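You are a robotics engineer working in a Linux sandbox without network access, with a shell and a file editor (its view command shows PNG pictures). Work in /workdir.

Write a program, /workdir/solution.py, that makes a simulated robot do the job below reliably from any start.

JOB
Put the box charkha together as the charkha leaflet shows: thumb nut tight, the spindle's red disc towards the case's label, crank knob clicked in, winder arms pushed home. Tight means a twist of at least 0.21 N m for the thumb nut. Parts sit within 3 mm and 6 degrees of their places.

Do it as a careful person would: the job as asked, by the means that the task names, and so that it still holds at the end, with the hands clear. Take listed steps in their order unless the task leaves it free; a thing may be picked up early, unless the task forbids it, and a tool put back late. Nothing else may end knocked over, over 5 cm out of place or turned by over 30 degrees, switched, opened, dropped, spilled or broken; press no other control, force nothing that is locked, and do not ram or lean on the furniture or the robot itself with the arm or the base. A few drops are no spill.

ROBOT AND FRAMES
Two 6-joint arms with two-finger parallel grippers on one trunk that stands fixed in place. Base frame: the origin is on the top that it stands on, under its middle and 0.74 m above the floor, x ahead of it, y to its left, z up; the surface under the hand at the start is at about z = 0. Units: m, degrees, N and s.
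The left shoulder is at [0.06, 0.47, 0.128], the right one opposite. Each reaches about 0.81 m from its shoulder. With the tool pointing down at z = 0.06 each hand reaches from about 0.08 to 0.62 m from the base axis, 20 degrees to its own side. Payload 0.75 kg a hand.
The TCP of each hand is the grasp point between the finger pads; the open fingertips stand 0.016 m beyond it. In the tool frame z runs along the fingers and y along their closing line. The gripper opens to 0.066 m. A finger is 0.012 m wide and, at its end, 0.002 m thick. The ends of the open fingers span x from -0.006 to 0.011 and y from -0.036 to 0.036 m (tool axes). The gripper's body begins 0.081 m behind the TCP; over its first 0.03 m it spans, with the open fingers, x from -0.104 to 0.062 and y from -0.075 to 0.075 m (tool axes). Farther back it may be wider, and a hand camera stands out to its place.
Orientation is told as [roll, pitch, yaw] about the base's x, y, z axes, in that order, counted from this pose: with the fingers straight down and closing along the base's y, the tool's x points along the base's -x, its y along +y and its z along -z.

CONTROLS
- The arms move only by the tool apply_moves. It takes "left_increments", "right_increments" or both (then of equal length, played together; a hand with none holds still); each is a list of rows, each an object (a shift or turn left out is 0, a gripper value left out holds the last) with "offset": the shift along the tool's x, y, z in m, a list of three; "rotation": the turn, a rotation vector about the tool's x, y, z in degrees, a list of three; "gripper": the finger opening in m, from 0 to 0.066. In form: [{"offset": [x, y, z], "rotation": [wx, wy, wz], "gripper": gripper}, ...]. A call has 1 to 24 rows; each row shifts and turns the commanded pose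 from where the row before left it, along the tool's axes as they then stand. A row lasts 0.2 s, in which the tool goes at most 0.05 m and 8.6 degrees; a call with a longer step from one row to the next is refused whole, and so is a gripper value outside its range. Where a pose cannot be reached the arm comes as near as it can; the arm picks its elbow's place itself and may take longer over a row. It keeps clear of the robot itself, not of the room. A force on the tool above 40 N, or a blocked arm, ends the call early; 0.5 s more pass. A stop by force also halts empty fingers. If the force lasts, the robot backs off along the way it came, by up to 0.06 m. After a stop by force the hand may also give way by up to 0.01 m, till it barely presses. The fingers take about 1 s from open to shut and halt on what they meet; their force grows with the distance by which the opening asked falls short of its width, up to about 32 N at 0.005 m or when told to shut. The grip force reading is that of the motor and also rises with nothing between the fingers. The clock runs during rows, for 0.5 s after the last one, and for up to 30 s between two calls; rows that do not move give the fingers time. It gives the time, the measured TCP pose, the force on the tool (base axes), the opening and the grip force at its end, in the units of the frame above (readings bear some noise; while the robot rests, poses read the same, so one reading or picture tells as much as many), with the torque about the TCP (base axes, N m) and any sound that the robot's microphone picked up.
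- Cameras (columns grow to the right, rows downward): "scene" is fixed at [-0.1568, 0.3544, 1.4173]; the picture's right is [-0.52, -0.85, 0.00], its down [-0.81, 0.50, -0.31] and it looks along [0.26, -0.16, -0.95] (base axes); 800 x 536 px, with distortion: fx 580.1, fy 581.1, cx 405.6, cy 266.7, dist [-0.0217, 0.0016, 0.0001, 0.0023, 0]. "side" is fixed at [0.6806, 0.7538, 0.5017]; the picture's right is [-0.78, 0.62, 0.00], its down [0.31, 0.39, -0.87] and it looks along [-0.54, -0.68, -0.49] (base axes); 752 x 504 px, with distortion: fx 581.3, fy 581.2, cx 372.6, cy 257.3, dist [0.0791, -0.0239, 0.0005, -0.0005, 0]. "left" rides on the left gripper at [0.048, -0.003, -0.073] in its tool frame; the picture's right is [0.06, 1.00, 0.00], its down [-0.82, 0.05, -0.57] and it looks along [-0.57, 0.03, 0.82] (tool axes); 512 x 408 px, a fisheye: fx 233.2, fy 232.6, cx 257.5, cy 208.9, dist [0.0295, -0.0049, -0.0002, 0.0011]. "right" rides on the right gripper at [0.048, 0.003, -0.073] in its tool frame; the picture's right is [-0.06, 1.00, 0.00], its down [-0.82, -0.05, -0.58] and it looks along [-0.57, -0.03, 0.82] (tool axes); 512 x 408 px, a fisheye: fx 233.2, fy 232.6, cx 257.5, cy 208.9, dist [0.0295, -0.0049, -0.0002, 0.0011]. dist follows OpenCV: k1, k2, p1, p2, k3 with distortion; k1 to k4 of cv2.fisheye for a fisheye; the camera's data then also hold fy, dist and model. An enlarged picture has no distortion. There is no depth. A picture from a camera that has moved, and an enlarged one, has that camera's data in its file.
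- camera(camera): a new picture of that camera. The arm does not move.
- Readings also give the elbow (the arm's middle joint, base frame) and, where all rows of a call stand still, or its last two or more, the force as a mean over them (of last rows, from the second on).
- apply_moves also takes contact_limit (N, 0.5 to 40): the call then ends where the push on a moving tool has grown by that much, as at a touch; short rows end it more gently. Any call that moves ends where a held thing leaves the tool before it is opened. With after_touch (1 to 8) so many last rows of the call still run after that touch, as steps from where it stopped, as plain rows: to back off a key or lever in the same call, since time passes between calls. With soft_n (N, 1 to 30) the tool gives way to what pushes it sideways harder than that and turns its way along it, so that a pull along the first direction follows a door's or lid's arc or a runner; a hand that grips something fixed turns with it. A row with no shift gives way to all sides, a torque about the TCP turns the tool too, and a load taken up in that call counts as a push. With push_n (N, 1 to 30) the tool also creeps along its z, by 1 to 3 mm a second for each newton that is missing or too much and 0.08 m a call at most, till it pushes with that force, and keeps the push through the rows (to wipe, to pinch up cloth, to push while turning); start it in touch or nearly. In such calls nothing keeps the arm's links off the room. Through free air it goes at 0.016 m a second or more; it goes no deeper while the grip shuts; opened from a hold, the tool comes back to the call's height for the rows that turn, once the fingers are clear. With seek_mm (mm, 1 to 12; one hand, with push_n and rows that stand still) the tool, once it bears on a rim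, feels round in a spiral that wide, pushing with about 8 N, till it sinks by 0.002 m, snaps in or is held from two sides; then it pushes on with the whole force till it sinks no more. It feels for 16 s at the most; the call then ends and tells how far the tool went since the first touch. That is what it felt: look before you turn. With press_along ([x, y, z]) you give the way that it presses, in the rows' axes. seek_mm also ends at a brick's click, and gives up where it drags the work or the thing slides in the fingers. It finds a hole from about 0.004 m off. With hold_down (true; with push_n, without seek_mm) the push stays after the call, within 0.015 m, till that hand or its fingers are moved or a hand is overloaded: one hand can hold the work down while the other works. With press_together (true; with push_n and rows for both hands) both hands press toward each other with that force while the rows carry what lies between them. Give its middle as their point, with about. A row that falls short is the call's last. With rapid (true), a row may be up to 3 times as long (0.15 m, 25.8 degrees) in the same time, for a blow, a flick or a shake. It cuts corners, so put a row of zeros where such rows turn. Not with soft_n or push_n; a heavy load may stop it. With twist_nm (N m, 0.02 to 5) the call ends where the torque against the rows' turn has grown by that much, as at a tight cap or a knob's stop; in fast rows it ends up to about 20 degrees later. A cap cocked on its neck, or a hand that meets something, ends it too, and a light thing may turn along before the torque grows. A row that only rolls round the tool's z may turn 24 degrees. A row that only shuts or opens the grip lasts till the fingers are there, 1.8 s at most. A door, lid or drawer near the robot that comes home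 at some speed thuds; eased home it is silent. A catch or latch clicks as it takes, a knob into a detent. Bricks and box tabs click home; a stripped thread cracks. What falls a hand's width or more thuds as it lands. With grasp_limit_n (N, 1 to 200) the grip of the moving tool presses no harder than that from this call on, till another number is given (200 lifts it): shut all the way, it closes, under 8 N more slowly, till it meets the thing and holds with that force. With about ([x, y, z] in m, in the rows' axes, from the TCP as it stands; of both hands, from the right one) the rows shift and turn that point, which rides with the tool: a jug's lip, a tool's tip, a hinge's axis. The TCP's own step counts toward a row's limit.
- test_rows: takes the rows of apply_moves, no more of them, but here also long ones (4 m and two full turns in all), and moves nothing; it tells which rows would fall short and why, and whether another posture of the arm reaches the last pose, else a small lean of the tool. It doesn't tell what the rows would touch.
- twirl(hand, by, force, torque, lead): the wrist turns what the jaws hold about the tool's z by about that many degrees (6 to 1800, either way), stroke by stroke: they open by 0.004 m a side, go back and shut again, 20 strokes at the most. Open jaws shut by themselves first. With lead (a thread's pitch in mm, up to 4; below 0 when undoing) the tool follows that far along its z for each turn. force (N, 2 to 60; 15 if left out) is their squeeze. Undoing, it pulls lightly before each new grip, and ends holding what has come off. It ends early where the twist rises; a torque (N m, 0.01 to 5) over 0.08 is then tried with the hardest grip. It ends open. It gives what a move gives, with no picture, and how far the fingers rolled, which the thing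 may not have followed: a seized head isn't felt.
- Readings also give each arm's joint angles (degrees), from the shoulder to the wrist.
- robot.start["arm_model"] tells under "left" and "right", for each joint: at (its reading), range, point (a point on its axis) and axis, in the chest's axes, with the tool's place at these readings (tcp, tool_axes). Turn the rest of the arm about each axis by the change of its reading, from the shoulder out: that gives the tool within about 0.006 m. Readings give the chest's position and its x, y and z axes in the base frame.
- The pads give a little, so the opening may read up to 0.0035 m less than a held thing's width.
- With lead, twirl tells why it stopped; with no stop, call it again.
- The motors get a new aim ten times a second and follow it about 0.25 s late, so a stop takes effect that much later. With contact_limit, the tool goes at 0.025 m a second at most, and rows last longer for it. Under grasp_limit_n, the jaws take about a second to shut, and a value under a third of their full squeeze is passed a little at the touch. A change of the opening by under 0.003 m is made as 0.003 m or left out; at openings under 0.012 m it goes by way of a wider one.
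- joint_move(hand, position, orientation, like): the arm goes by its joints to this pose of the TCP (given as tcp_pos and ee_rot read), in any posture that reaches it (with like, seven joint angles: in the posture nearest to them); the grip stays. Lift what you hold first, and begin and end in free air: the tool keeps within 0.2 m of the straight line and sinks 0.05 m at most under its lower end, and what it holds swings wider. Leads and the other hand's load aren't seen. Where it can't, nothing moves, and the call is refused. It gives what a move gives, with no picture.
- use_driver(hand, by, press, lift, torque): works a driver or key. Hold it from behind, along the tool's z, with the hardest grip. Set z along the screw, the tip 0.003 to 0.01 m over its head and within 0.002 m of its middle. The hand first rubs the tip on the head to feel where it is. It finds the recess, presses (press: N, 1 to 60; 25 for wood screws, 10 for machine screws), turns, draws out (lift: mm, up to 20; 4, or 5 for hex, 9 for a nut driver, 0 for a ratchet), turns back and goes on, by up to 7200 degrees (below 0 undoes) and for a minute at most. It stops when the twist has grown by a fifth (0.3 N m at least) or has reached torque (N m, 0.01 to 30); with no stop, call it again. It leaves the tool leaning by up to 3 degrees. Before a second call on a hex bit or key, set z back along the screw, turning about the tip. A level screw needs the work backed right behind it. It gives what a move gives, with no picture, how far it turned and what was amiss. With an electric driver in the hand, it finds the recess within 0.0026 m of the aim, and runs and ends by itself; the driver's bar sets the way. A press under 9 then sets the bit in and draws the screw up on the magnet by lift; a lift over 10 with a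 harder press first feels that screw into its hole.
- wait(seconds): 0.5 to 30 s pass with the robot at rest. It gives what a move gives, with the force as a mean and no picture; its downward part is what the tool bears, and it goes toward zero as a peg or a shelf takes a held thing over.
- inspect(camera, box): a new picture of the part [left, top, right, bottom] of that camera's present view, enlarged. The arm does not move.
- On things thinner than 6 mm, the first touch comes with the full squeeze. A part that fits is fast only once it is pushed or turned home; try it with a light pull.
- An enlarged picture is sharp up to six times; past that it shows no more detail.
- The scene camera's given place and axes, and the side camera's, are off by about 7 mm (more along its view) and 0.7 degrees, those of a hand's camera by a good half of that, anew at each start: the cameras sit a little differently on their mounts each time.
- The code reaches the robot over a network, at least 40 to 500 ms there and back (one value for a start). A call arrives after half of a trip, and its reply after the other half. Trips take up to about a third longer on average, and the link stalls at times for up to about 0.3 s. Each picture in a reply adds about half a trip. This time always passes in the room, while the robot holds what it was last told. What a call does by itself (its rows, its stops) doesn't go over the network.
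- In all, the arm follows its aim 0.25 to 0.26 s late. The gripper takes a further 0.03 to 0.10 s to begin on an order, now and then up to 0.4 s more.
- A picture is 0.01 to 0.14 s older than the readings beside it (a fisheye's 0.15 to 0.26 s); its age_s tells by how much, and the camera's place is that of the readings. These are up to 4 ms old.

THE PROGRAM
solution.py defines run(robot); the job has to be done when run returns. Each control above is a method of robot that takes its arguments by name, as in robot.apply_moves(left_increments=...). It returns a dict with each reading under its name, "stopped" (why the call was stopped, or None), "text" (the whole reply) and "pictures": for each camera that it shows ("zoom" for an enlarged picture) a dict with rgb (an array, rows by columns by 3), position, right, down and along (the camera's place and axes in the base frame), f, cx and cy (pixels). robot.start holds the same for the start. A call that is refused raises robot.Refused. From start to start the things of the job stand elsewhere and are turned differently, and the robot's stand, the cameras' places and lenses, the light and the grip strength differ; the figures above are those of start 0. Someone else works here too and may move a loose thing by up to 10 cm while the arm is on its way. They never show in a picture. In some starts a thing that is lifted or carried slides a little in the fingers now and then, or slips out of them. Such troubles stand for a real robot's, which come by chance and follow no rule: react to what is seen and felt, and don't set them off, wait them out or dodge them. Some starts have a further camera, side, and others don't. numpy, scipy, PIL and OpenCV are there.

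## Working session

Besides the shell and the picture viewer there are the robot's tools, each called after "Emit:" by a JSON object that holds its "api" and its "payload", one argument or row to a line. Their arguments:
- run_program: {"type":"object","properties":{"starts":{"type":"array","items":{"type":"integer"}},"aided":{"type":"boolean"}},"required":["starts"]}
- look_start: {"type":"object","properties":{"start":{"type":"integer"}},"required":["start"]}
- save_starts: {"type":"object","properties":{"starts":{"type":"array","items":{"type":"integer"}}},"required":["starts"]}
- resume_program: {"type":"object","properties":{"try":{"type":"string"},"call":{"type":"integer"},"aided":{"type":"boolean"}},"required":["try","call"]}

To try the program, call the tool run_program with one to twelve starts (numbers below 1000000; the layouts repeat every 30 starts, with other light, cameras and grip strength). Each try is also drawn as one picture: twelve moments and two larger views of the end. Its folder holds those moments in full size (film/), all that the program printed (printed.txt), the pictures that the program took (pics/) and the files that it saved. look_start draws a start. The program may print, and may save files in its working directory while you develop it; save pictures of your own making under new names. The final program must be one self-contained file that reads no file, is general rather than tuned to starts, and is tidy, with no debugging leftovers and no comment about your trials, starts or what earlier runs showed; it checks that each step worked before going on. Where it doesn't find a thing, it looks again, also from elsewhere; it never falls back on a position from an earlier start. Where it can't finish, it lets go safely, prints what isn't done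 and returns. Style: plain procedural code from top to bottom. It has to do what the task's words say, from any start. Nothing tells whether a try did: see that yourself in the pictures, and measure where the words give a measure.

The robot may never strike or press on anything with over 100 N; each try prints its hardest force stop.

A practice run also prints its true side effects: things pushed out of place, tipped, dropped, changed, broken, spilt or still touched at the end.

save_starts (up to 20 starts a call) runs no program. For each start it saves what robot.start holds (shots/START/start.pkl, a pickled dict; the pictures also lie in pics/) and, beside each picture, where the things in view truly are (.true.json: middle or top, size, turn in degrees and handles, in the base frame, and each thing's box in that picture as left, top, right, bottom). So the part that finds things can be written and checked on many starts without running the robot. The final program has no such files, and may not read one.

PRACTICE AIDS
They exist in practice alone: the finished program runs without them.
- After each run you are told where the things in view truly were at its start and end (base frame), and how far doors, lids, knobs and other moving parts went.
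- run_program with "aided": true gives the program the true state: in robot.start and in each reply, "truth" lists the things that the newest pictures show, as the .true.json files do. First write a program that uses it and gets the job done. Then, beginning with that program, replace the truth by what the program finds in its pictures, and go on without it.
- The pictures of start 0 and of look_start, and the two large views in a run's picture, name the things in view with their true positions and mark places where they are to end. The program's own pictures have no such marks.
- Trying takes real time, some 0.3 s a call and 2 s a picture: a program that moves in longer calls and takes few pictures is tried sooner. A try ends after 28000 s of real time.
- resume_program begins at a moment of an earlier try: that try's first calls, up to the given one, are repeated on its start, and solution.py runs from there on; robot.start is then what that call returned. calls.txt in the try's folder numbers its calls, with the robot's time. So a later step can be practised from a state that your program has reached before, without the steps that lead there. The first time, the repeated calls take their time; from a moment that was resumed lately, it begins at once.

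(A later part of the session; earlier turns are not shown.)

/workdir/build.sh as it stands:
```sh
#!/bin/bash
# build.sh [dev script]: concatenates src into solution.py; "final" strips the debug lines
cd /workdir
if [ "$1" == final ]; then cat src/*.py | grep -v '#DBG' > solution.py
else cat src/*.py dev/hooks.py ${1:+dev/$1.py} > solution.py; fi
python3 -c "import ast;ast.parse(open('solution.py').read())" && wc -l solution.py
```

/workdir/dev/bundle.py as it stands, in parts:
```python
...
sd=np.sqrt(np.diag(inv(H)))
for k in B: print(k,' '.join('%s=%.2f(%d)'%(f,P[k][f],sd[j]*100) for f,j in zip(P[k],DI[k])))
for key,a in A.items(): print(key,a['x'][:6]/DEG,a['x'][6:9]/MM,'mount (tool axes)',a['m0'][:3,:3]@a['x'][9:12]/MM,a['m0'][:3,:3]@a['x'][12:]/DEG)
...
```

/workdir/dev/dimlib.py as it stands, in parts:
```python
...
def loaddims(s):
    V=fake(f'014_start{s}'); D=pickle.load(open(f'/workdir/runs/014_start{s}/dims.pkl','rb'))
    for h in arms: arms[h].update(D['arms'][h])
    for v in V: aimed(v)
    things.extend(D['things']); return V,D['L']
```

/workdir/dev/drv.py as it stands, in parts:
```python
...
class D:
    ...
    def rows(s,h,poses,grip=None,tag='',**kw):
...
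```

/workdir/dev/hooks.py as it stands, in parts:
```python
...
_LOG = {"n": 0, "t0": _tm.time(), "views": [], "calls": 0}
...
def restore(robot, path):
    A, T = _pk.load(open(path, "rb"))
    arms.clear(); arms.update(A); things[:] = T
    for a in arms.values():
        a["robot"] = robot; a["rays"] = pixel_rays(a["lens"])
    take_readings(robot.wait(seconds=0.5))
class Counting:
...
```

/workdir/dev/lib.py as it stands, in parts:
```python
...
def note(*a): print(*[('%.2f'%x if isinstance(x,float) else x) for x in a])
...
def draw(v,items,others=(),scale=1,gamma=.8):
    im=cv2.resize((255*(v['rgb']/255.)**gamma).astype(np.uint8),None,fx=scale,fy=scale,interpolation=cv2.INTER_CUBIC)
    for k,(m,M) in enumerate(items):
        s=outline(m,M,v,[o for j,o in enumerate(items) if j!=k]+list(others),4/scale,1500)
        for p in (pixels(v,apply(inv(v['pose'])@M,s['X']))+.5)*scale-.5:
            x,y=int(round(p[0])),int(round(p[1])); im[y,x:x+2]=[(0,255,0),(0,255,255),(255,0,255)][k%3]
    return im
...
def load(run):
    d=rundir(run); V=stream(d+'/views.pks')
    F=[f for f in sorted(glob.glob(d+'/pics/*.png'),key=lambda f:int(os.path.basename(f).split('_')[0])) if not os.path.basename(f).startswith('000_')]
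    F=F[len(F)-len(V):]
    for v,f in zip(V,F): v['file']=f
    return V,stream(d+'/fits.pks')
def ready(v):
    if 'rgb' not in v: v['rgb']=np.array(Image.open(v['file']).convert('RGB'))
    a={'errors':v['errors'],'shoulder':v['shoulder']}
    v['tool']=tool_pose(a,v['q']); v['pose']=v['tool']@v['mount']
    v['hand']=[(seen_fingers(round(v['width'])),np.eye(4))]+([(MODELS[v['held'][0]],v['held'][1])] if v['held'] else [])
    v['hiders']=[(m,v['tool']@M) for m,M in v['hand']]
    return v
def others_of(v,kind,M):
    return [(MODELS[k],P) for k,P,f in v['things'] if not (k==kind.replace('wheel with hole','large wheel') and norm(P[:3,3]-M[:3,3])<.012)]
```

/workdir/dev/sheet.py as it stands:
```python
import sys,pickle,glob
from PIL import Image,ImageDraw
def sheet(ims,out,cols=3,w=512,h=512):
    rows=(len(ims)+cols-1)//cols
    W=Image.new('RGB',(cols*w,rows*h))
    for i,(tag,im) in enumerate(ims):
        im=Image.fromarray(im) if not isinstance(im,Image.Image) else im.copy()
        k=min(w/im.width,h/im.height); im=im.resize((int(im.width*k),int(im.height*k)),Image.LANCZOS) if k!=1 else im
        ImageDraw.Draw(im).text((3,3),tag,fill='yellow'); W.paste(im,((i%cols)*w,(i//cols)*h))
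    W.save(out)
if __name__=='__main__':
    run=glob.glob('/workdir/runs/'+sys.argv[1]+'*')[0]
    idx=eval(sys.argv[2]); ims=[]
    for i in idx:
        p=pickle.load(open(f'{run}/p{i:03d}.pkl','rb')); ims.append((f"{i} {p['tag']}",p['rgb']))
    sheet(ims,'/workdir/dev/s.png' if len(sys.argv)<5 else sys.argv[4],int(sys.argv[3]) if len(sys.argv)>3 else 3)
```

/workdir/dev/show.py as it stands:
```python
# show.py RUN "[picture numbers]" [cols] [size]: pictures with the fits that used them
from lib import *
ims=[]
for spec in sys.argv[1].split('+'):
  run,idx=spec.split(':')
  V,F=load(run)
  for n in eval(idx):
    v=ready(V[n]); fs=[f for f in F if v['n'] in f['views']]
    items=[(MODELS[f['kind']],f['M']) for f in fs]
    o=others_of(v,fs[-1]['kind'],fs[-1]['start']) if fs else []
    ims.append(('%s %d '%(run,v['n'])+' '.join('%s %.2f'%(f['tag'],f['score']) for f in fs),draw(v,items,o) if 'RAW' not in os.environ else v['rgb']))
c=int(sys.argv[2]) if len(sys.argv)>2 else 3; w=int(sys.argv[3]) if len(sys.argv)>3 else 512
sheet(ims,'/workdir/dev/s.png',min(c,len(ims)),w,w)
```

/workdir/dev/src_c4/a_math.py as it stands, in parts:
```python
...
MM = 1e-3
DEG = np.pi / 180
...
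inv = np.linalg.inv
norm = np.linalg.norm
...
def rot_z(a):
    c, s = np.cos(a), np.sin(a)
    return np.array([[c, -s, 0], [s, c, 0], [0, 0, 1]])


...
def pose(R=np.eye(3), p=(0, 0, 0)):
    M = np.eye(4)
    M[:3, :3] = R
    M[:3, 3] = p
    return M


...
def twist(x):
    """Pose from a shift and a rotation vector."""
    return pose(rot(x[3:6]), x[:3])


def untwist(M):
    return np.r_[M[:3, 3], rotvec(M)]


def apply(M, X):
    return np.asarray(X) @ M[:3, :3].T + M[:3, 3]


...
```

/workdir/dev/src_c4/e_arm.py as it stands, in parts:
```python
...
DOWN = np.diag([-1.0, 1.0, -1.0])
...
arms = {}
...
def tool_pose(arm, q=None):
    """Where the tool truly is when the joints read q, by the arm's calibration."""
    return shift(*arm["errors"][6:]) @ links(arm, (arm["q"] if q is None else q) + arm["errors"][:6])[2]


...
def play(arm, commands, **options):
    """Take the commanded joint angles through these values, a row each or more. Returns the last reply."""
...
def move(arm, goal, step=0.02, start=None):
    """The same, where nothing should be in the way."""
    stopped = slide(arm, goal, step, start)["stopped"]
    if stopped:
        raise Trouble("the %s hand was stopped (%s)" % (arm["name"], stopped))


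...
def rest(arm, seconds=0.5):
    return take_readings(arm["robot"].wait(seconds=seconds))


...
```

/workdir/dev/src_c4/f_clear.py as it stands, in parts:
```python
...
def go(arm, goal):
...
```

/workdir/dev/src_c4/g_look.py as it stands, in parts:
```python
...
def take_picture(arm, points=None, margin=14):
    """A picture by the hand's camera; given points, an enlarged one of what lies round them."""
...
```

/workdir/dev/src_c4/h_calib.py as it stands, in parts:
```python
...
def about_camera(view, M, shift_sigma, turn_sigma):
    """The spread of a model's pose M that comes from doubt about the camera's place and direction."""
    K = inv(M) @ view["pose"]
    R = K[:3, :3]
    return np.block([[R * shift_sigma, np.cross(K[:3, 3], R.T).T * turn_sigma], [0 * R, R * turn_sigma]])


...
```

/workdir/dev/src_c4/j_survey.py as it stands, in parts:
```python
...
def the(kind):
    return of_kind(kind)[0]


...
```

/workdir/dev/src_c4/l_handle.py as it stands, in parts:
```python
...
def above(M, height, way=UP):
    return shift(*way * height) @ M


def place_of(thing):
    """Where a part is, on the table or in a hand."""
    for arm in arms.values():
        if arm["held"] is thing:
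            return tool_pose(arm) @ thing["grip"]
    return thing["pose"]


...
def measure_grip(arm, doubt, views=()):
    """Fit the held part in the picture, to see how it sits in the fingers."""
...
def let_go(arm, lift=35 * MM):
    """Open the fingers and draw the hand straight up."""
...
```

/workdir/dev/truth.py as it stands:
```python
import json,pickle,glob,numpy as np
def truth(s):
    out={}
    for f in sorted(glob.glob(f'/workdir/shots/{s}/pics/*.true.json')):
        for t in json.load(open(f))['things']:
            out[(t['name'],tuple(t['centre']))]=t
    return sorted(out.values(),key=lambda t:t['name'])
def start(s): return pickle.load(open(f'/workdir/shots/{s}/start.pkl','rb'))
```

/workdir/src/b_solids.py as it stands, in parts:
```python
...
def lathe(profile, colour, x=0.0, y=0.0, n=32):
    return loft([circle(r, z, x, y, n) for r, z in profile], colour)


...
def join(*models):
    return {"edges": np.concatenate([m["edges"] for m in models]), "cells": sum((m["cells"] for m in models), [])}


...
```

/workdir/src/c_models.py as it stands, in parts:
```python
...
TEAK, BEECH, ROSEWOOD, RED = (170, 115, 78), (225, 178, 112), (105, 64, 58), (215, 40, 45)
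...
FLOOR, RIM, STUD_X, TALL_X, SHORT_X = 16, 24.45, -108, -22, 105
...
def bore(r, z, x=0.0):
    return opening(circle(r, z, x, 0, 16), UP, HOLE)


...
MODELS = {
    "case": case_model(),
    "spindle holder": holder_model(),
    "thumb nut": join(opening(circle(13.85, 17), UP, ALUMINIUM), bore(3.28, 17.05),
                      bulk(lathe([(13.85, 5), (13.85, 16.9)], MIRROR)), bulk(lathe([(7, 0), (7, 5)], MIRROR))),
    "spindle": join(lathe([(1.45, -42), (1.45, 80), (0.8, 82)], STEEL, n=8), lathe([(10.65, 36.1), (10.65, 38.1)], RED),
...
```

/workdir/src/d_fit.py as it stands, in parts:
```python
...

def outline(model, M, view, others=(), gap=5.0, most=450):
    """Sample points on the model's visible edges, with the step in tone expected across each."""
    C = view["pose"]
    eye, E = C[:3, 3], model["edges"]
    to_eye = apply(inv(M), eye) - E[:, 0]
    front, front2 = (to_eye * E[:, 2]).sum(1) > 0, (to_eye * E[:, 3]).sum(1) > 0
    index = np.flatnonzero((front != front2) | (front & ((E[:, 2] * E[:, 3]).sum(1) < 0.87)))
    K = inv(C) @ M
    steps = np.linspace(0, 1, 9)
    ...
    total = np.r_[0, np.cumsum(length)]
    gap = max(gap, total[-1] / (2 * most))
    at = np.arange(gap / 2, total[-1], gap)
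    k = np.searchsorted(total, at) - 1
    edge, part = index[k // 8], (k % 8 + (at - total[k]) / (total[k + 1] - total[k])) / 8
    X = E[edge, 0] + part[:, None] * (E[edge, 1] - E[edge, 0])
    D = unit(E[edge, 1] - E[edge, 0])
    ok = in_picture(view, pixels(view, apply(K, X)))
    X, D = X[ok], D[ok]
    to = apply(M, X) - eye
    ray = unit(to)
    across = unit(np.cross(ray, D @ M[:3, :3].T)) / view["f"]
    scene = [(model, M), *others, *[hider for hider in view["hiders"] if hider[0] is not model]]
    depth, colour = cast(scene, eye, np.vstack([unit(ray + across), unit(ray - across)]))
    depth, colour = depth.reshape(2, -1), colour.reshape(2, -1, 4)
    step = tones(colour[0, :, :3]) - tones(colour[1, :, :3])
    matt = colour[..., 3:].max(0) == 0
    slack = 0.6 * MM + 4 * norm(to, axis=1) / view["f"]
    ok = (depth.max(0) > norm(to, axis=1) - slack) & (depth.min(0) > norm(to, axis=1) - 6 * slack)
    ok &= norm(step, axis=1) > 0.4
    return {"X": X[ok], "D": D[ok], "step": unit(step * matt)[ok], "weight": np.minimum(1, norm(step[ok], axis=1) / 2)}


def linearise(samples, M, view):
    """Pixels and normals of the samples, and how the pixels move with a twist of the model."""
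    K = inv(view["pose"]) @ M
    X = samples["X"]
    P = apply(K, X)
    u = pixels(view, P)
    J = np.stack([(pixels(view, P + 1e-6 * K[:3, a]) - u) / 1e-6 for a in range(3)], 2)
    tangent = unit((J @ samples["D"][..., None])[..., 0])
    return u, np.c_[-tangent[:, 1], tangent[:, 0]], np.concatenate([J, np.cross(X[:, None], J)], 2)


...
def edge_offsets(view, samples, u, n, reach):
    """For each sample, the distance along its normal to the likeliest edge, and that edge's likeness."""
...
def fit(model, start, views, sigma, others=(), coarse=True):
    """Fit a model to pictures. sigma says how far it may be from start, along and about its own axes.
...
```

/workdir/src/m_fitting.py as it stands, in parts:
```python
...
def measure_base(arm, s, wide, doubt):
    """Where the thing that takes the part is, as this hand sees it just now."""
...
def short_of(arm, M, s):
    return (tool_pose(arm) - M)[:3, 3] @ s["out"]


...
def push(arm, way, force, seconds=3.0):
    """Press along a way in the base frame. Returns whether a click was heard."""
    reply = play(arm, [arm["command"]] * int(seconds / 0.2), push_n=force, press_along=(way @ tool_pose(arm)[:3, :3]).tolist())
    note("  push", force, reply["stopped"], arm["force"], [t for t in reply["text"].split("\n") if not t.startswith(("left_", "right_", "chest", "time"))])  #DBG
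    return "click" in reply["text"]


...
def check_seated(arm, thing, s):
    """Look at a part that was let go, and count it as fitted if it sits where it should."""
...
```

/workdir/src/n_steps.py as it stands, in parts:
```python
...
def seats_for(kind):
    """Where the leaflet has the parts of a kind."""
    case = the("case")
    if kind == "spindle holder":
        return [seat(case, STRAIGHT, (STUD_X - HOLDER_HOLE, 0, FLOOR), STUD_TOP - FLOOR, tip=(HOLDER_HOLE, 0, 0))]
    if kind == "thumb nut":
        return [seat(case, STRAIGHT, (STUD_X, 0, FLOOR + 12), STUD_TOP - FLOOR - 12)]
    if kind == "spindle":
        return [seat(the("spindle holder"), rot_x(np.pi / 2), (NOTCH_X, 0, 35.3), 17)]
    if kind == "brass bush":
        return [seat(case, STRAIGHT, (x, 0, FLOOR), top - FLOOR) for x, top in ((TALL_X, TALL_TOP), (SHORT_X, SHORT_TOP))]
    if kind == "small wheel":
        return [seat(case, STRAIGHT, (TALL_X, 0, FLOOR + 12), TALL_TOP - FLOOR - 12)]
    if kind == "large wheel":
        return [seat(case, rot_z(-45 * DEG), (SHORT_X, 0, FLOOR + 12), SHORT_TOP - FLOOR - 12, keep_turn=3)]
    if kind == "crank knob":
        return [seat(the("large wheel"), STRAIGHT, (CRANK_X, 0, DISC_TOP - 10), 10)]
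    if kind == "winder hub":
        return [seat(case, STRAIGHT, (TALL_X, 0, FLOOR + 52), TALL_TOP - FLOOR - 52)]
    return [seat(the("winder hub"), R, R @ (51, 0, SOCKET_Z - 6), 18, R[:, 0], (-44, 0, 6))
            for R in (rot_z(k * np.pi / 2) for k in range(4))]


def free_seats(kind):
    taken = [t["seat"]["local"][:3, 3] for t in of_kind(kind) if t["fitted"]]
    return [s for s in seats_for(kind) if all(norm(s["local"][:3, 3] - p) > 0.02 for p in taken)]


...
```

View /workdir/dev/s.png

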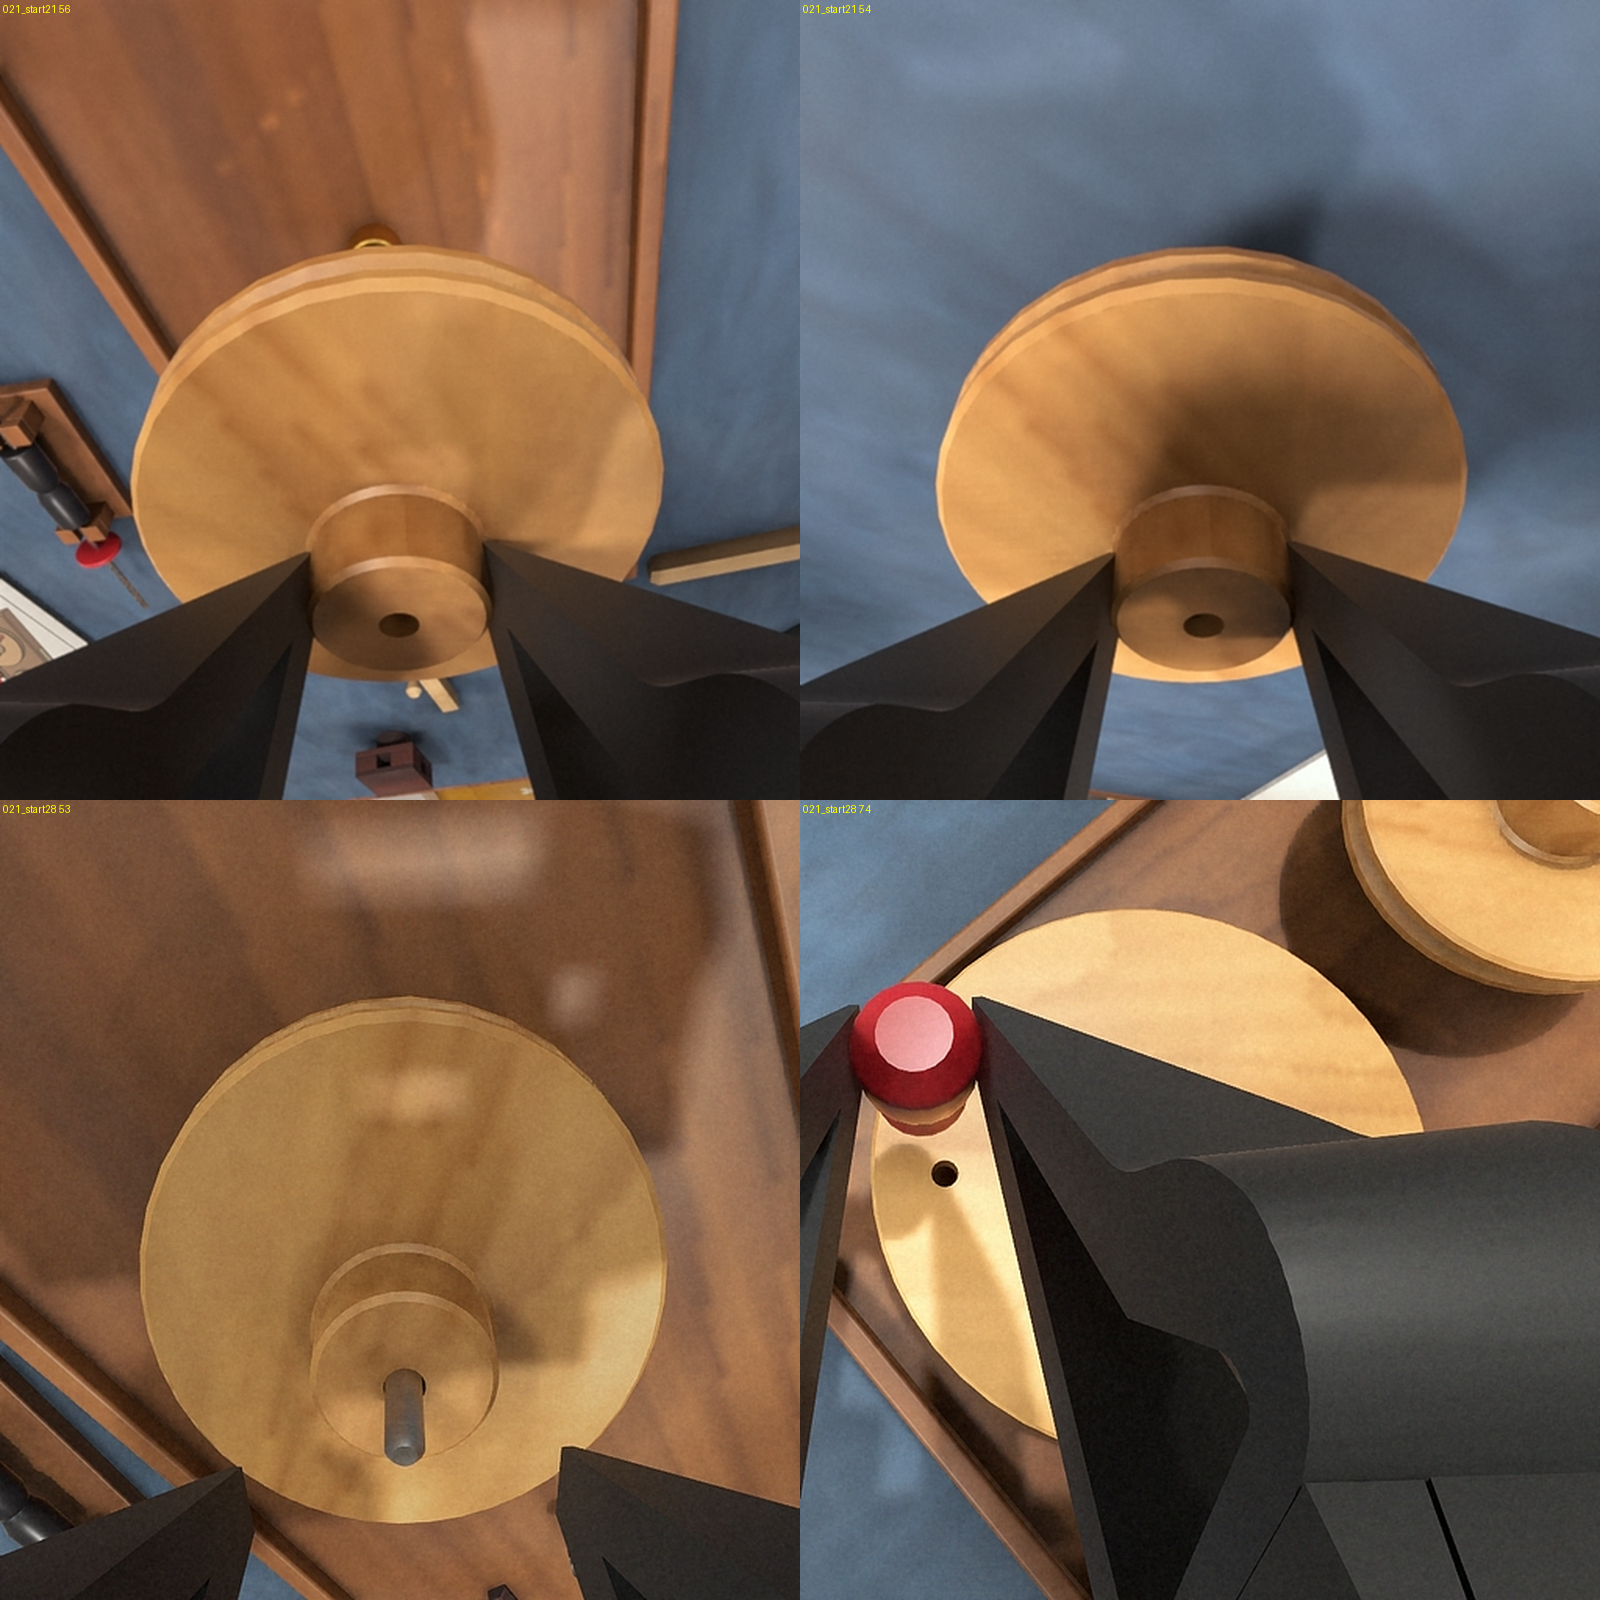

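```bash
cd /workdir/dev && cat dimlib.py; python3 -c "
from truth import truth
for t in truth(21):
    if 'wheel' in t['name'] or 'knob' in t['name'] or 'hub' in t['name'] or 'nut' in t['name']: print(t['name'],t['size'])"; cat > t_shape.py <<'E'
# refine a lathe profile from recorded fits, with free poses
from lib import *
import inspect as I
src=I.getsource if 0 else open('/workdir/src/d_fit.py').read()
src=src[src.index('def outline'):src.index('def linearise')].replace('X, D = X[ok], D[ok]','edge,part,X, D = edge[ok],part[ok],X[ok], D[ok]').replace('"X": X[ok],','"X": X[ok],"edge":edge[ok],"part":part[ok],')
exec(src)
def small(z0=16.3,z0b=17.3,rg=42,zg=20.2,z1b=23,z1=23.6,zt=25,rt=42.6,rb=15,zf=26,zc=39,hr=3.3):
    return join(lathe([(43,z0-1),(44,z0),(44,z0b),(rg,zg),(44,z1b),(44,z1),(rt,zt)],BEECH,n=48),lathe([(rb+1,zt),(rb,zf),(rb,zc),(rb-1,40)],BEECH),lathe([(15,0),(15,z0-1)],BEECH),bore(hr,40))
def large(z0=1.3,z0b=2.5,rg=64,zg=6,z1b=9.7,z1=10.6,zt=12,rt=64.6,rb=15,zf=13,zc=31,hr=3.3):
    return join(lathe([(65,z0-1),(66,z0),(66,z0b),(rg,zg),(66,z1b),(66,z1),(rt,zt)],BEECH,n=64),lathe([(rb+1,zt),(rb,zf),(rb,zc),(rb-1,32)],BEECH),bore(hr,32))
kind=sys.argv[1]; B={'small wheel':small,'large wheel':large}[kind]
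P={n:float(p.default) for n,p in I.signature(B).parameters.items()}; P0=dict(P)
G=[]
for run in sys.argv[2].split(','):
    V,F=load(run); V={v['n']:v for v in V}
    for f in F:
        if f['kind']==kind and f['score']>.42:
            v=ready(V[f['views'][-1]]); v['hiders']=v['hiders'][:1] if v['held'] and v['held'][0]==kind else v['hiders']
            G.append(dict(v=v,M=f['M'],o=others_of(v,kind,f['start']),f=f,run=run))
from dimlib import loaddims
for s in (18,28):
    V,L=loaddims(s); T=list(things)
    for i,a,b in L:
        if T[i]['kind']==kind and b:
            M=fit(MODELS[kind],T[i]['pose'],[V[b],V[a]],about_camera(V[b],T[i]['pose'],.002,.008))[0]
            G.append(dict(v=V[b],M=M,o=[],f=None,run=s))
n=len(P); print(len(G))
for reach in (5,4,4,3,3,2.5,2.5,2.5):
    m=B(**P); dm=[B(**{**P,f:P[f]+.01})['edges'] for f in P]
    H=np.eye(n+6*len(G))*np.r_[np.full(n,1/.7**2),np.tile([1e5]*3+[1e3]*3,len(G))]; H0=H.copy(); rows=[]
    for k,g in enumerate(G):
        v=g['v']; sm=outline(m,g['M'],v,g['o'],4,700); u,nn,J2=linearise(sm,g['M'],v); d,w=edge_offsets(v,sm,u,nn,reach); J=(nn[:,None]@J2)[:,0]; e=sm['edge']
        Jd=np.array([((E[e,0]+sm['part'][:,None]*(E[e,1]-E[e,0])-sm['X'])*J[:,:3]).sum(1)/.01 for E in dm]).T
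        rows.append((np.r_[np.arange(n),n+6*k+np.arange(6)],np.c_[Jd,J],d,w*sm['weight']))
    x=np.zeros(len(H))
    for _ in range(4):
        H=H0.copy(); b=np.zeros(len(H)); b[:n]=[(P0[f]-P[f])/.7**2 for f in P]
        for ix,J,d,w in rows:
            ww=w/(1+((d-J@x[ix])/(reach*.35))**2)**2; H[np.ix_(ix,ix)]+=J.T@(J*ww[:,None]); b[ix]+=J.T@(d*ww)
        x=np.linalg.solve(H,b)
    for j,f in enumerate(P): P[f]+=x[j]
    for k,g in enumerate(G): g['M']=g['M']@twist(x[n+6*k:n+6*k+6])
sd=np.sqrt(np.diag(inv(H))); print(' '.join('%s=%.2f(%d)'%(f,P[f],sd[j]*100) for j,f in enumerate(P)))
m=B(**P)
for g in G:
    sc=fit(m,g['M'],[g['v']],[.001]*3+[.02]*3,g['o'],False)[1]
    print(g['run'],g['v']['n'],g['f'] and (g['f']['tag'],round(float(g['f']['score']),2)),'%.2f'%sc,'tilt',g['M'][:2,2]/DEG,'z',round(g['M'][2,3]/MM,1),g['f'] and (g['M']-g['f']['M'])[:3,3]/MM)
sheet([(str(g['v']['n']),draw(g['v'],[(m,g['M'])],g['o'],2)) for g in (G[-1],G[-2],G[len(G)//2],G[2])],'s.png',2,800,800)
E
python3 t_shape.py "small wheel" 021_start17,021_start21,021_start28
```

```text
from lib import *
def loaddims(s):
    V=fake(f'014_start{s}'); D=pickle.load(open(f'/workdir/runs/014_start{s}/dims.pkl','rb'))
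    for h in arms: arms[h].update(D['arms'][h])
    for v in V: aimed(v)
    things.extend(D['things']); return V,D['L']
crank knob [0.018, 0.018, 0.041]
knob block [0.06, 0.04, 0.02]
large wheel [0.128, 0.128, 0.032]
small wheel [0.088, 0.088, 0.04]
thumb nut [0.028, 0.028, 0.017]
winder hub [0.05, 0.05, 0.042]
23
z0=15.86(4) z0b=17.28(69) rg=44.03(2) zg=20.17(69) z1b=23.01(69) z1=24.19(4) zt=24.18(2) rt=44.00(1) rb=14.96(1) zf=25.94(60) zc=38.98(5) hr=3.27(1)
021_start17 46 ('look', 0.83) 0.86 tilt [0.07 0.05] z -0.2 [-0.    0.    0.51]
021_start17 47 ('grip', 0.73) 0.81 tilt [0.23 0.1 ] z 18.7 [0.05 0.05 0.39]
021_start21 53 ('look', 0.82) 0.89 tilt [-0.05  0.28] z -0.8 [ 0.   -0.02  0.51]
021_start21 54 ('grip', 0.74) 0.85 tilt [-0.2   0.28] z 19.0 [-0.  -0.   0.5]
021_start21 56 ('grip', 0.44) 0.61 tilt [-0.01  0.33] z 116.6 [0.02 0.08 0.47]
021_start21 58 ('grip', 0.43) 0.59 tilt [-0.37 -0.15] z 90.4 [0.01 0.03 0.55]
021_start21 60 ('grip', 0.44) 0.60 tilt [0.39 1.83] z 116.6 [0.01 0.06 0.48]
021_start21 62 ('grip', 0.44) 0.60 tilt [-0.63  0.03] z 90.5 [0.   0.04 0.49]
021_start28 46 ('look', 0.83) 0.89 tilt [-0.05  0.04] z -0.6 [0.03 0.   0.48]
021_start28 47 ('grip', 0.75) 0.88 tilt [-0.34  0.05] z 19.3 [-0.02  0.01  0.53]
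021_start28 49 ('grip', 0.46) 0.57 tilt [0.41 0.19] z 117.0 [-0.01  0.03  0.53]
021_start28 51 ('grip', 0.48) 0.59 tilt [-0.02  0.09] z 90.1 [-0.02  0.03  0.54]
021_start28 53 ('part', 0.55) 0.64 tilt [-0.12  0.15] z 27.6 [-0.01  0.02  0.5 ]
18 39 None 0.94 tilt [ 0.26 -0.12] z -3.5 None
18 41 None 0.92 tilt [-0.15  0.02] z -3.8 None
18 43 None 0.94 tilt [ 0.09 -0.24] z -3.3 None
18 45 None 0.90 tilt [ 0.16 -0.09] z -3.9 None
18 47 None 0.89 tilt [-0.46 -0.09] z -3.0 None
28 49 None 0.94 tilt [-0.04 -0.  ] z -3.6 None
28 51 None 0.92 tilt [0.07 0.02] z -4.5 None
28 53 None 0.93 tilt [ 0.18 -0.06] z -3.6 None
28 55 None 0.91 tilt [0.05 0.14] z -3.7 None
28 57 None 0.86 tilt [-0.12 -0.03] z -5.0 None
```

View /workdir/dev/s.png

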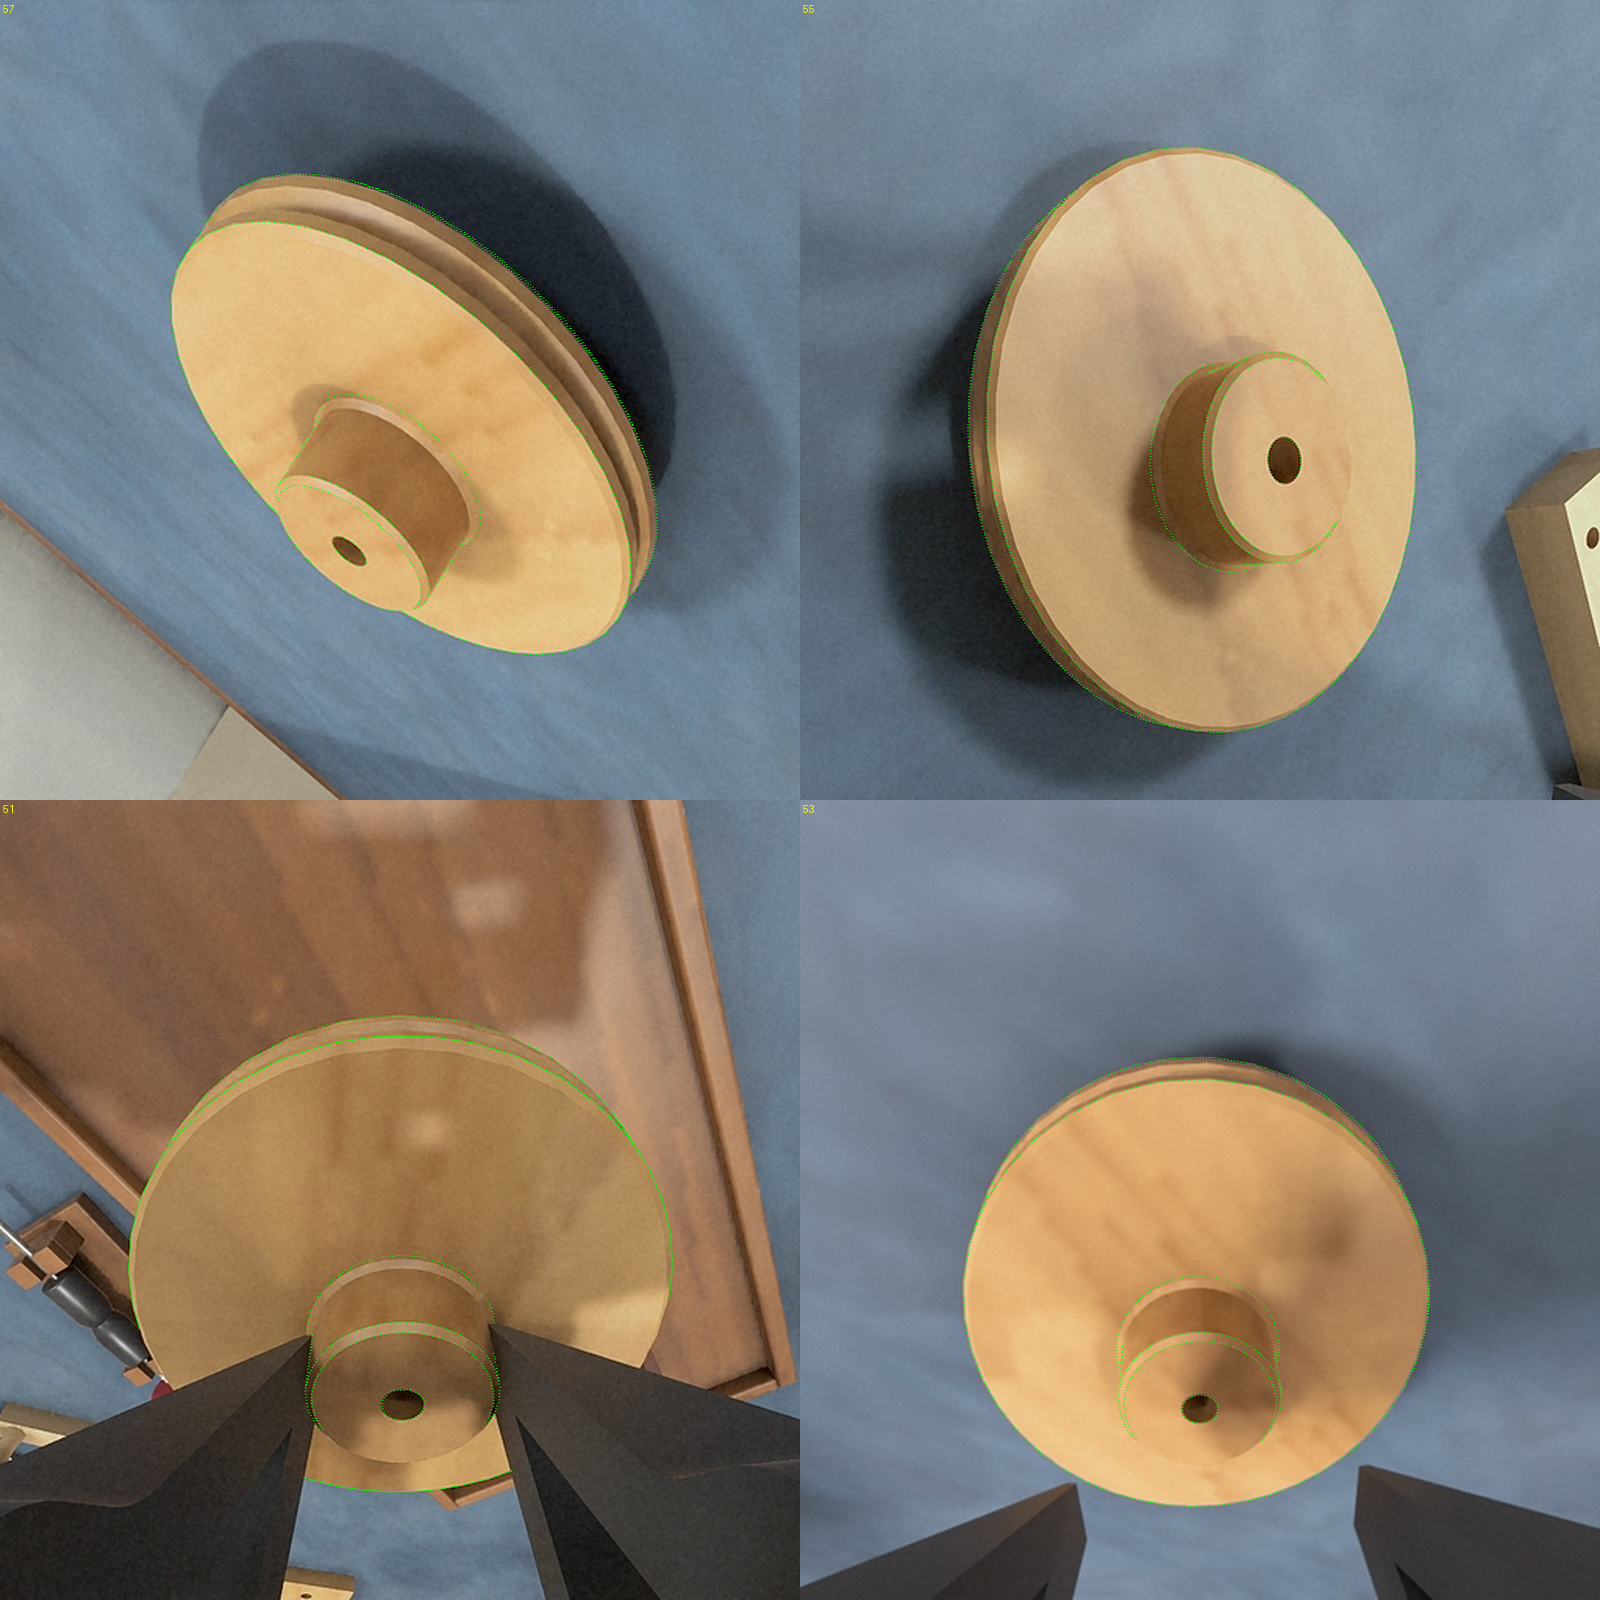

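```bash
cd /workdir/dev && sed -n '77,98p' ../runs/021_start21/log.txt | cut -c1-170; grep -A12 "^## 16[34] " ../runs/021_start21/replies.txt | grep -v "^left" | head -30; grep -A22 "^## 16[34] " ../runs/021_start21/replies.txt | grep "^right"; grep "case \[" ../runs/021_start21/log.txt;  python3 show.py "021_start21:[55,57,59,61]" 2 700
```

```text
[p57 450s c142]   grip small wheel 0.44 [ 0.08 -0.03  0.  ] [-0.12  0.38  0.33] w 28.90
[p57 450s c142]   case 0.81 [-0.64 -0.2   0.37] [-0.24 -0.06  0.02]
[p57 450s c142]   change [-0.62 -0.55  0.4 ] [ 0.22 -0.17 -0.39]
[p57 458s c144]     settle [ 0.79 -1.25 -0.17] 0.37 [-0.05  0.01 -0.07 -0.21  0.33 -0.11]
[p57 462s c145]     settle [-0.34 -0.73 -3.32] 0.32 [ 0.01  0.04  0.49 -0.03 -0.22 -0.1 ]
[p57 466s c146]     settle [-0.56 -0.02  0.97] 0.10 [ 0.02 -0.04 -0.12  0.08  0.18 -0.04]
[p59 473s c149]   grip small wheel 0.43 [ 0.03 -0.04  0.1 ] [ 0.04 -0.17 -0.07] w 28.90
[p59 473s c149]   case 0.85 [-0.02 -0.01 -0.35] [-0.02  0.01  0.  ]
[p59 473s c149]   change [-0.06 -0.01 -0.25] [-0.05  0.19  0.07]
[p59 480s c150]   slip on 0.79 [-0.97  2.47 56.8 ] [-1.3  0.7  5.1]
[p61 493s c155]   grip small wheel 0.44 [-0.13  0.03 -0.41] [-0.16  1.72 -0.16] w 28.60
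[p61 493s c155]   case 0.83 [-0.41 -0.08  0.21] [-0.1  -0.07  0.01]
[p61 493s c155]   change [-0.35 -0.47 -0.28] [ 0.24 -1.65  0.11]
[p61 500s c157]     settle [ 0.96 -1.24 -2.6 ] 0.58 [-0.09  0.3  -0.2  -0.14  0.46 -0.02]
[p61 503s c158]     settle [-0.38 -1.06 -2.58] 0.55 [ 0.11  0.09  0.2  -0.4   0.14  0.2 ]
[p61 507s c159]     settle [ 0.42 -0.13 -0.53] 0.19 [-0.02  0.17 -0.24 -0.06  0.24 -0.06]
[p63 515s c162]   grip small wheel 0.44 [ 0.   -0.    0.05] [ 0.07 -0.19 -0.21] w 28.60
[p63 515s c162]   case 0.85 [ 0.03 -0.01 -0.15] [-0.    0.   -0.02]
[p63 515s c162]   change [ 0.05  0.01 -0.1 ] [-0.06  0.19  0.22]
[p63 522s c163]   slip on 5.09 [ 0.4   2.57 52.51] [2.7 4.8 1.6]
[p63 530s c164]   home 5.51 [1.12 3.39 5.51] [1.3 3.9 2.7]
[p63 530s c164] TROUBLE the small wheel does not go down to its seat
## 163 apply_moves {'right_increments': 13}
time_s: 229.2
right_tcp_pos: [0.2922, 0.1125, 0.1268]
right_ee_rot: [-5.7, -26.1, 78.7]
right_contact_force: [2.7, 4.8, 1.6]
--
## 164 apply_moves {'right_increments': 15}
time_s: 232.8
right_tcp_pos: [0.2918, 0.1135, 0.0798]
right_ee_rot: [-5.6, -26.3, 78.8]
right_contact_force: [1.3, 3.9, 2.7]
right_tcp_pos: [0.2922, 0.1125, 0.1268]
right_ee_rot: [-5.7, -26.1, 78.7]
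right_contact_force: [2.7, 4.8, 1.6]
right_ft_torque: [0.11, -0.04, -0.03]
right_grip_width: 0.027
right_gripper_force: 31.0
right_joint angles: [68.7, 39.8, 0.0, 53.0, -1.5, 60.5, -8.3]
right_elbow: [0.1459, -0.2478, 0.3201]
right joints allow a turn about the tool's z of: [180.0, -160.0]
right_tcp_pos: [0.2918, 0.1135, 0.0798]
right_ee_rot: [-5.6, -26.3, 78.8]
right_contact_force: [1.3, 3.9, 2.7]
right_ft_torque: [-0.01, 0.09, -0.03]
right_grip_width: 0.027
right_gripper_force: 31.1
right_joint angles: [68.7, 41.4, 0.0, 59.4, -1.3, 52.5, -8.4]
right_elbow: [0.1481, -0.244, 0.3141]
right joints allow a turn about the tool's z of: [180.0, -160.0]
[p28 181s c59] case [0.3  0.08] -90.70 [-1.29  0.08 -0.45  1.78 -0.85 -0.46 -1.73  1.51 -2.05] [-1.86 -0.48  0.25  4.15  2.37 -0.42  1.73 -1.51 -2.57]
```

View /workdir/dev/s.png

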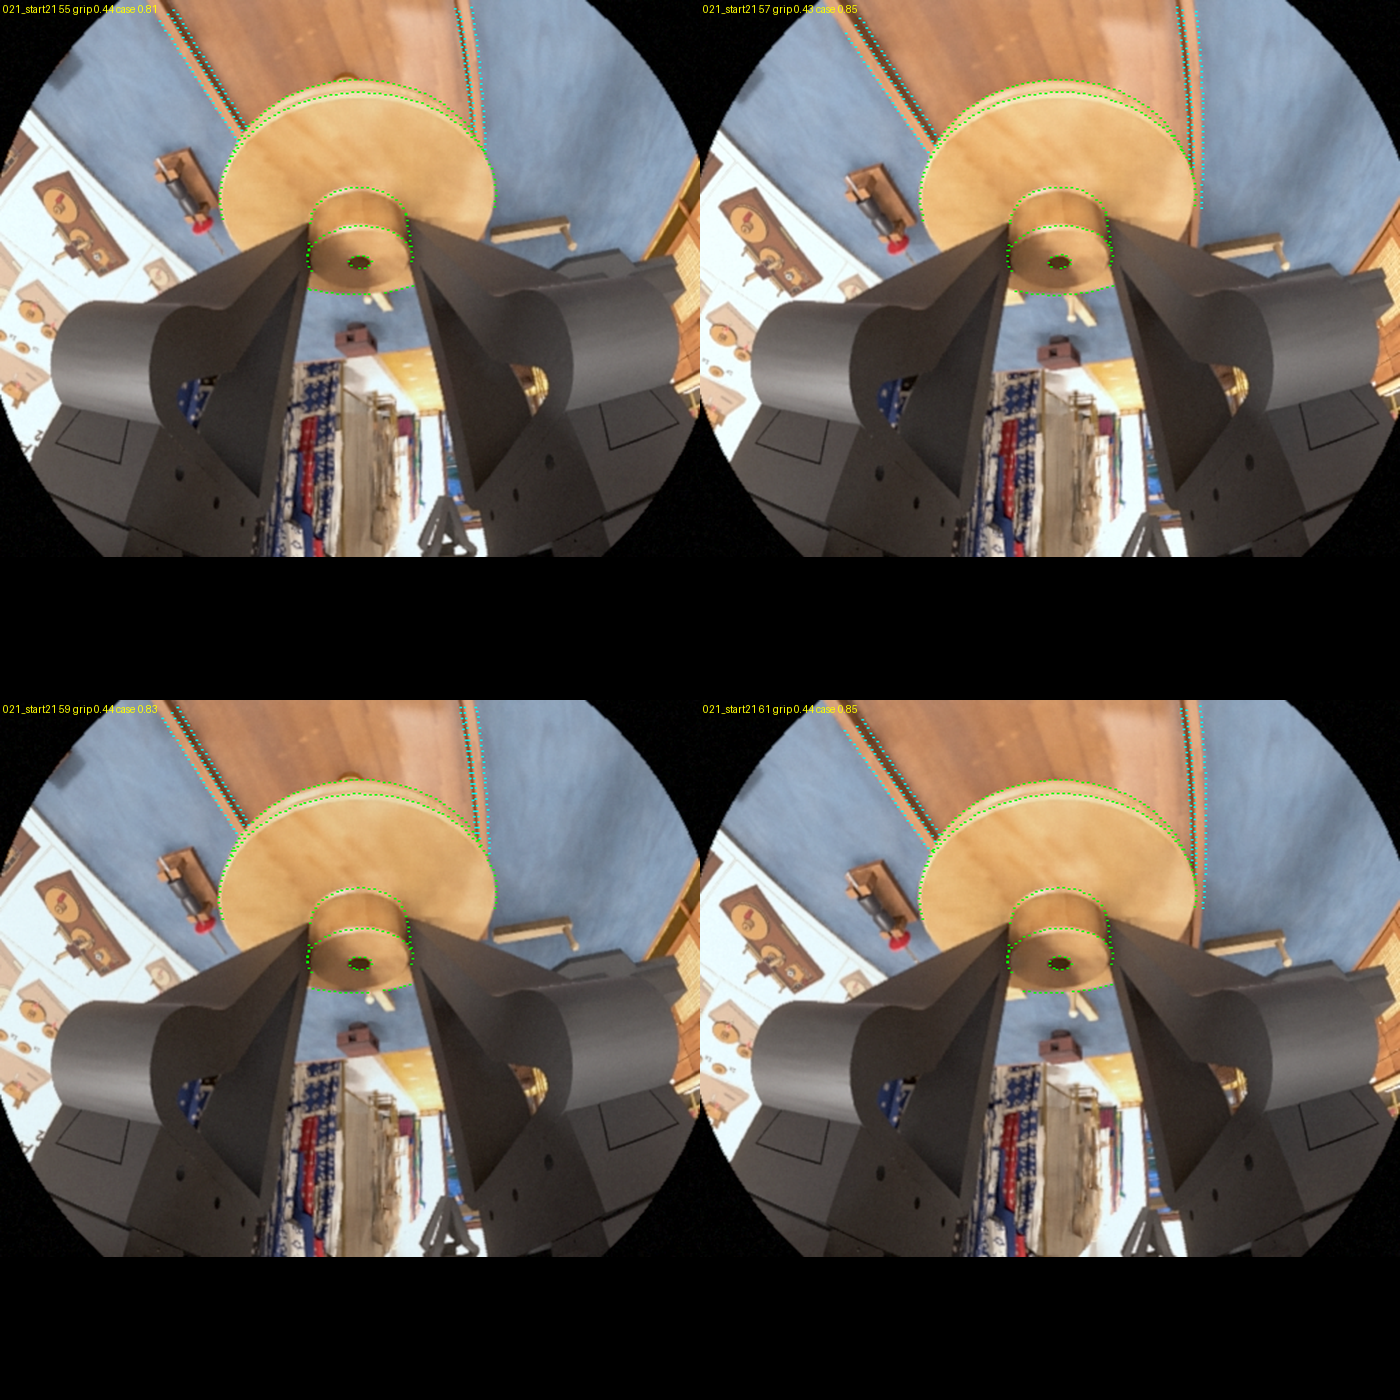

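```bash
cd /workdir/dev && python3 t_shape.py "large wheel" 021_start28 | head -3 && cat > x_b.py <<'E'
def run(robot):
    robot = Counting(robot)
    _LOG["calls"] = 302; restore(robot, "/workdir/runs/021_start28/ck_302.pkl")
    L, R = arms["left"], arms["right"]
    s = free_seats("winder arm"); thing = L["held"]
    s = min(s, key=lambda s: norm(s["pose"][:3, 3] - place_of(thing)[:3, 3]))
    M = s["pose"] @ inv(thing["grip"])
    p = apply(the("case")["pose"], np.array([165, 55, FLOOR + 16]) * MM)
    T = pose(rot_z(45 * DEG) @ DOWN, p)
    R["opening"] = 0
    go(R, above(T, 30 * MM))
    move(R, above(T, -1 * MM), 4 * MM)
    r = play(R, [R["command"]] * 10, push_n=22, hold_down=True)
    note(r["text"])
    def look():
        rest(L); wide = take_picture(L); measure_grip(L, 1, [wide]); wide["hiders"][1] = MODELS[thing["kind"]], place_of(thing)
        measure_base(L, s, wide, 0.7)
        note("REL", untwist(inv(the("winder hub")["pose"]) @ place_of(thing))[:3] / MM)
    look()
    for force in (5, 8, 11, 14, 17, 20, 24):
        push(L, -s["out"], force)
        note("  pushed", short_of(L, M, s) / MM, (tool_pose(L) - M)[:3, 3] / MM, R["force"])
        look()
    let_go(L)
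    check_seated(L, thing, s)
E
cd .. && ./build.sh x_b
```

```text
19
z0=1.16(10) z0b=3.44(60) rg=64.20(20) zg=5.49(48) z1b=9.18(14) z1=11.21(9) zt=11.21(9) rt=66.00(1) rb=14.97(4) zf=13.07(65) zc=30.98(14) hr=3.20(3)
021_start28 55 ('part', 1.0) 0.96 tilt [-0.08 -0.18] z -1.0 [-0.01 -0.01  0.28]
1971 solution.py
```

Emit:
{"api": "resume_program", "payload": {
  "try": "021_start28",
  "call": 302
}}

```text
start 28: the program crashed; ended at 571 s after 38 calls; force stops 0; side effects: bc case is still touched; bc arm is still touched; picture: runs/022_start28/film.png
truly, at the start (base frame, m): brass bush middle [0.503, 0.185, 0.006], turned 113.0 degrees; brass bush middle [0.351, -0.228, 0.006], turned -39.0 degrees; large wheel middle [0.235, -0.269, 0.016], turned -67.0 degrees; small wheel middle [0.495, -0.327, 0.02], turned -177.0 degrees; spindle holder middle [0.46, 0.27, 0.023], turned -136.0 degrees; spindle middle [0.427, 0.068, 0.021], turned 173.0 degrees; winder hub middle [0.346, 0.346, 0.021], turned -98.0 degrees; winder arm middle [0.197, 0.329, 0.02], turned 77.0 degrees; winder arm middle [0.437, 0.395, 0.02], turned -17.0 degrees; winder arm middle [0.501, 0.099, 0.02], turned -56.0 degrees; winder arm middle [0.178, 0.187, 0.02], turned -113.0 degrees; crank knob middle [0.477, -0.141, 0.009], turned -111.0 degrees; thumb nut middle [0.453, -0.237, 0.009], turned 80.0 degrees; charkha case middle [0.3, 0.03, 0.043], turned -90.0 degrees; knob block middle [0.476, -0.097, 0.01], turned -103.0 degrees; spindle rest middle [0.425, 0.048, 0.013], turned -97.0 degrees
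truly, at the end (base frame, m): brass bush middle [0.3, 0.052, 0.023], turned 141.0 degrees; brass bush middle [0.301, -0.075, 0.023], turned -26.0 degrees; large wheel middle [0.301, -0.075, 0.045], turned -132.0 degrees; small wheel middle [0.3, 0.052, 0.049], turned -148.0 degrees; spindle holder middle [0.536, 0.283, 0.023], turned -143.0 degrees; spindle middle [0.427, 0.068, 0.021], turned 173.0 degrees; winder hub middle [0.301, 0.05, 0.091], turned 175.0 degrees; winder arm middle [0.197, 0.329, 0.02], turned 77.0 degrees; winder arm middle [0.437, 0.395, 0.02], turned -17.0 degrees; winder arm middle [0.305, 0.099, 0.118], turned 88.0 degrees; winder arm middle [0.178, 0.187, 0.02], turned -113.0 degrees; crank knob middle [0.269, -0.111, 0.052], turned -28.0 degrees; thumb nut middle [0.453, -0.237, 0.009], turned 80.0 degrees; charkha case middle [0.301, 0.03, 0.043], turned -90.0 degrees; knob block middle [0.476, -0.097, 0.01], turned -103.0 degrees; spindle rest middle [0.425, 0.048, 0.013], turned -97.0 degrees
Traceback (most recent call last):
  File "solution.py", line 1969, in run
    look()
    ~~~~^^
  File "solution.py", line 1963, in look
    measure_base(L, s, wide, 0.7)
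    ~~~~~~~~~~~~^^^^^^^^^^^^^^^^^
  File "solution.py", line 1693, in measure_base
    raise Trouble("the %s is not seen clearly" % base["kind"])
<run_path>.Trouble: the winder hub is not seen clearly
```

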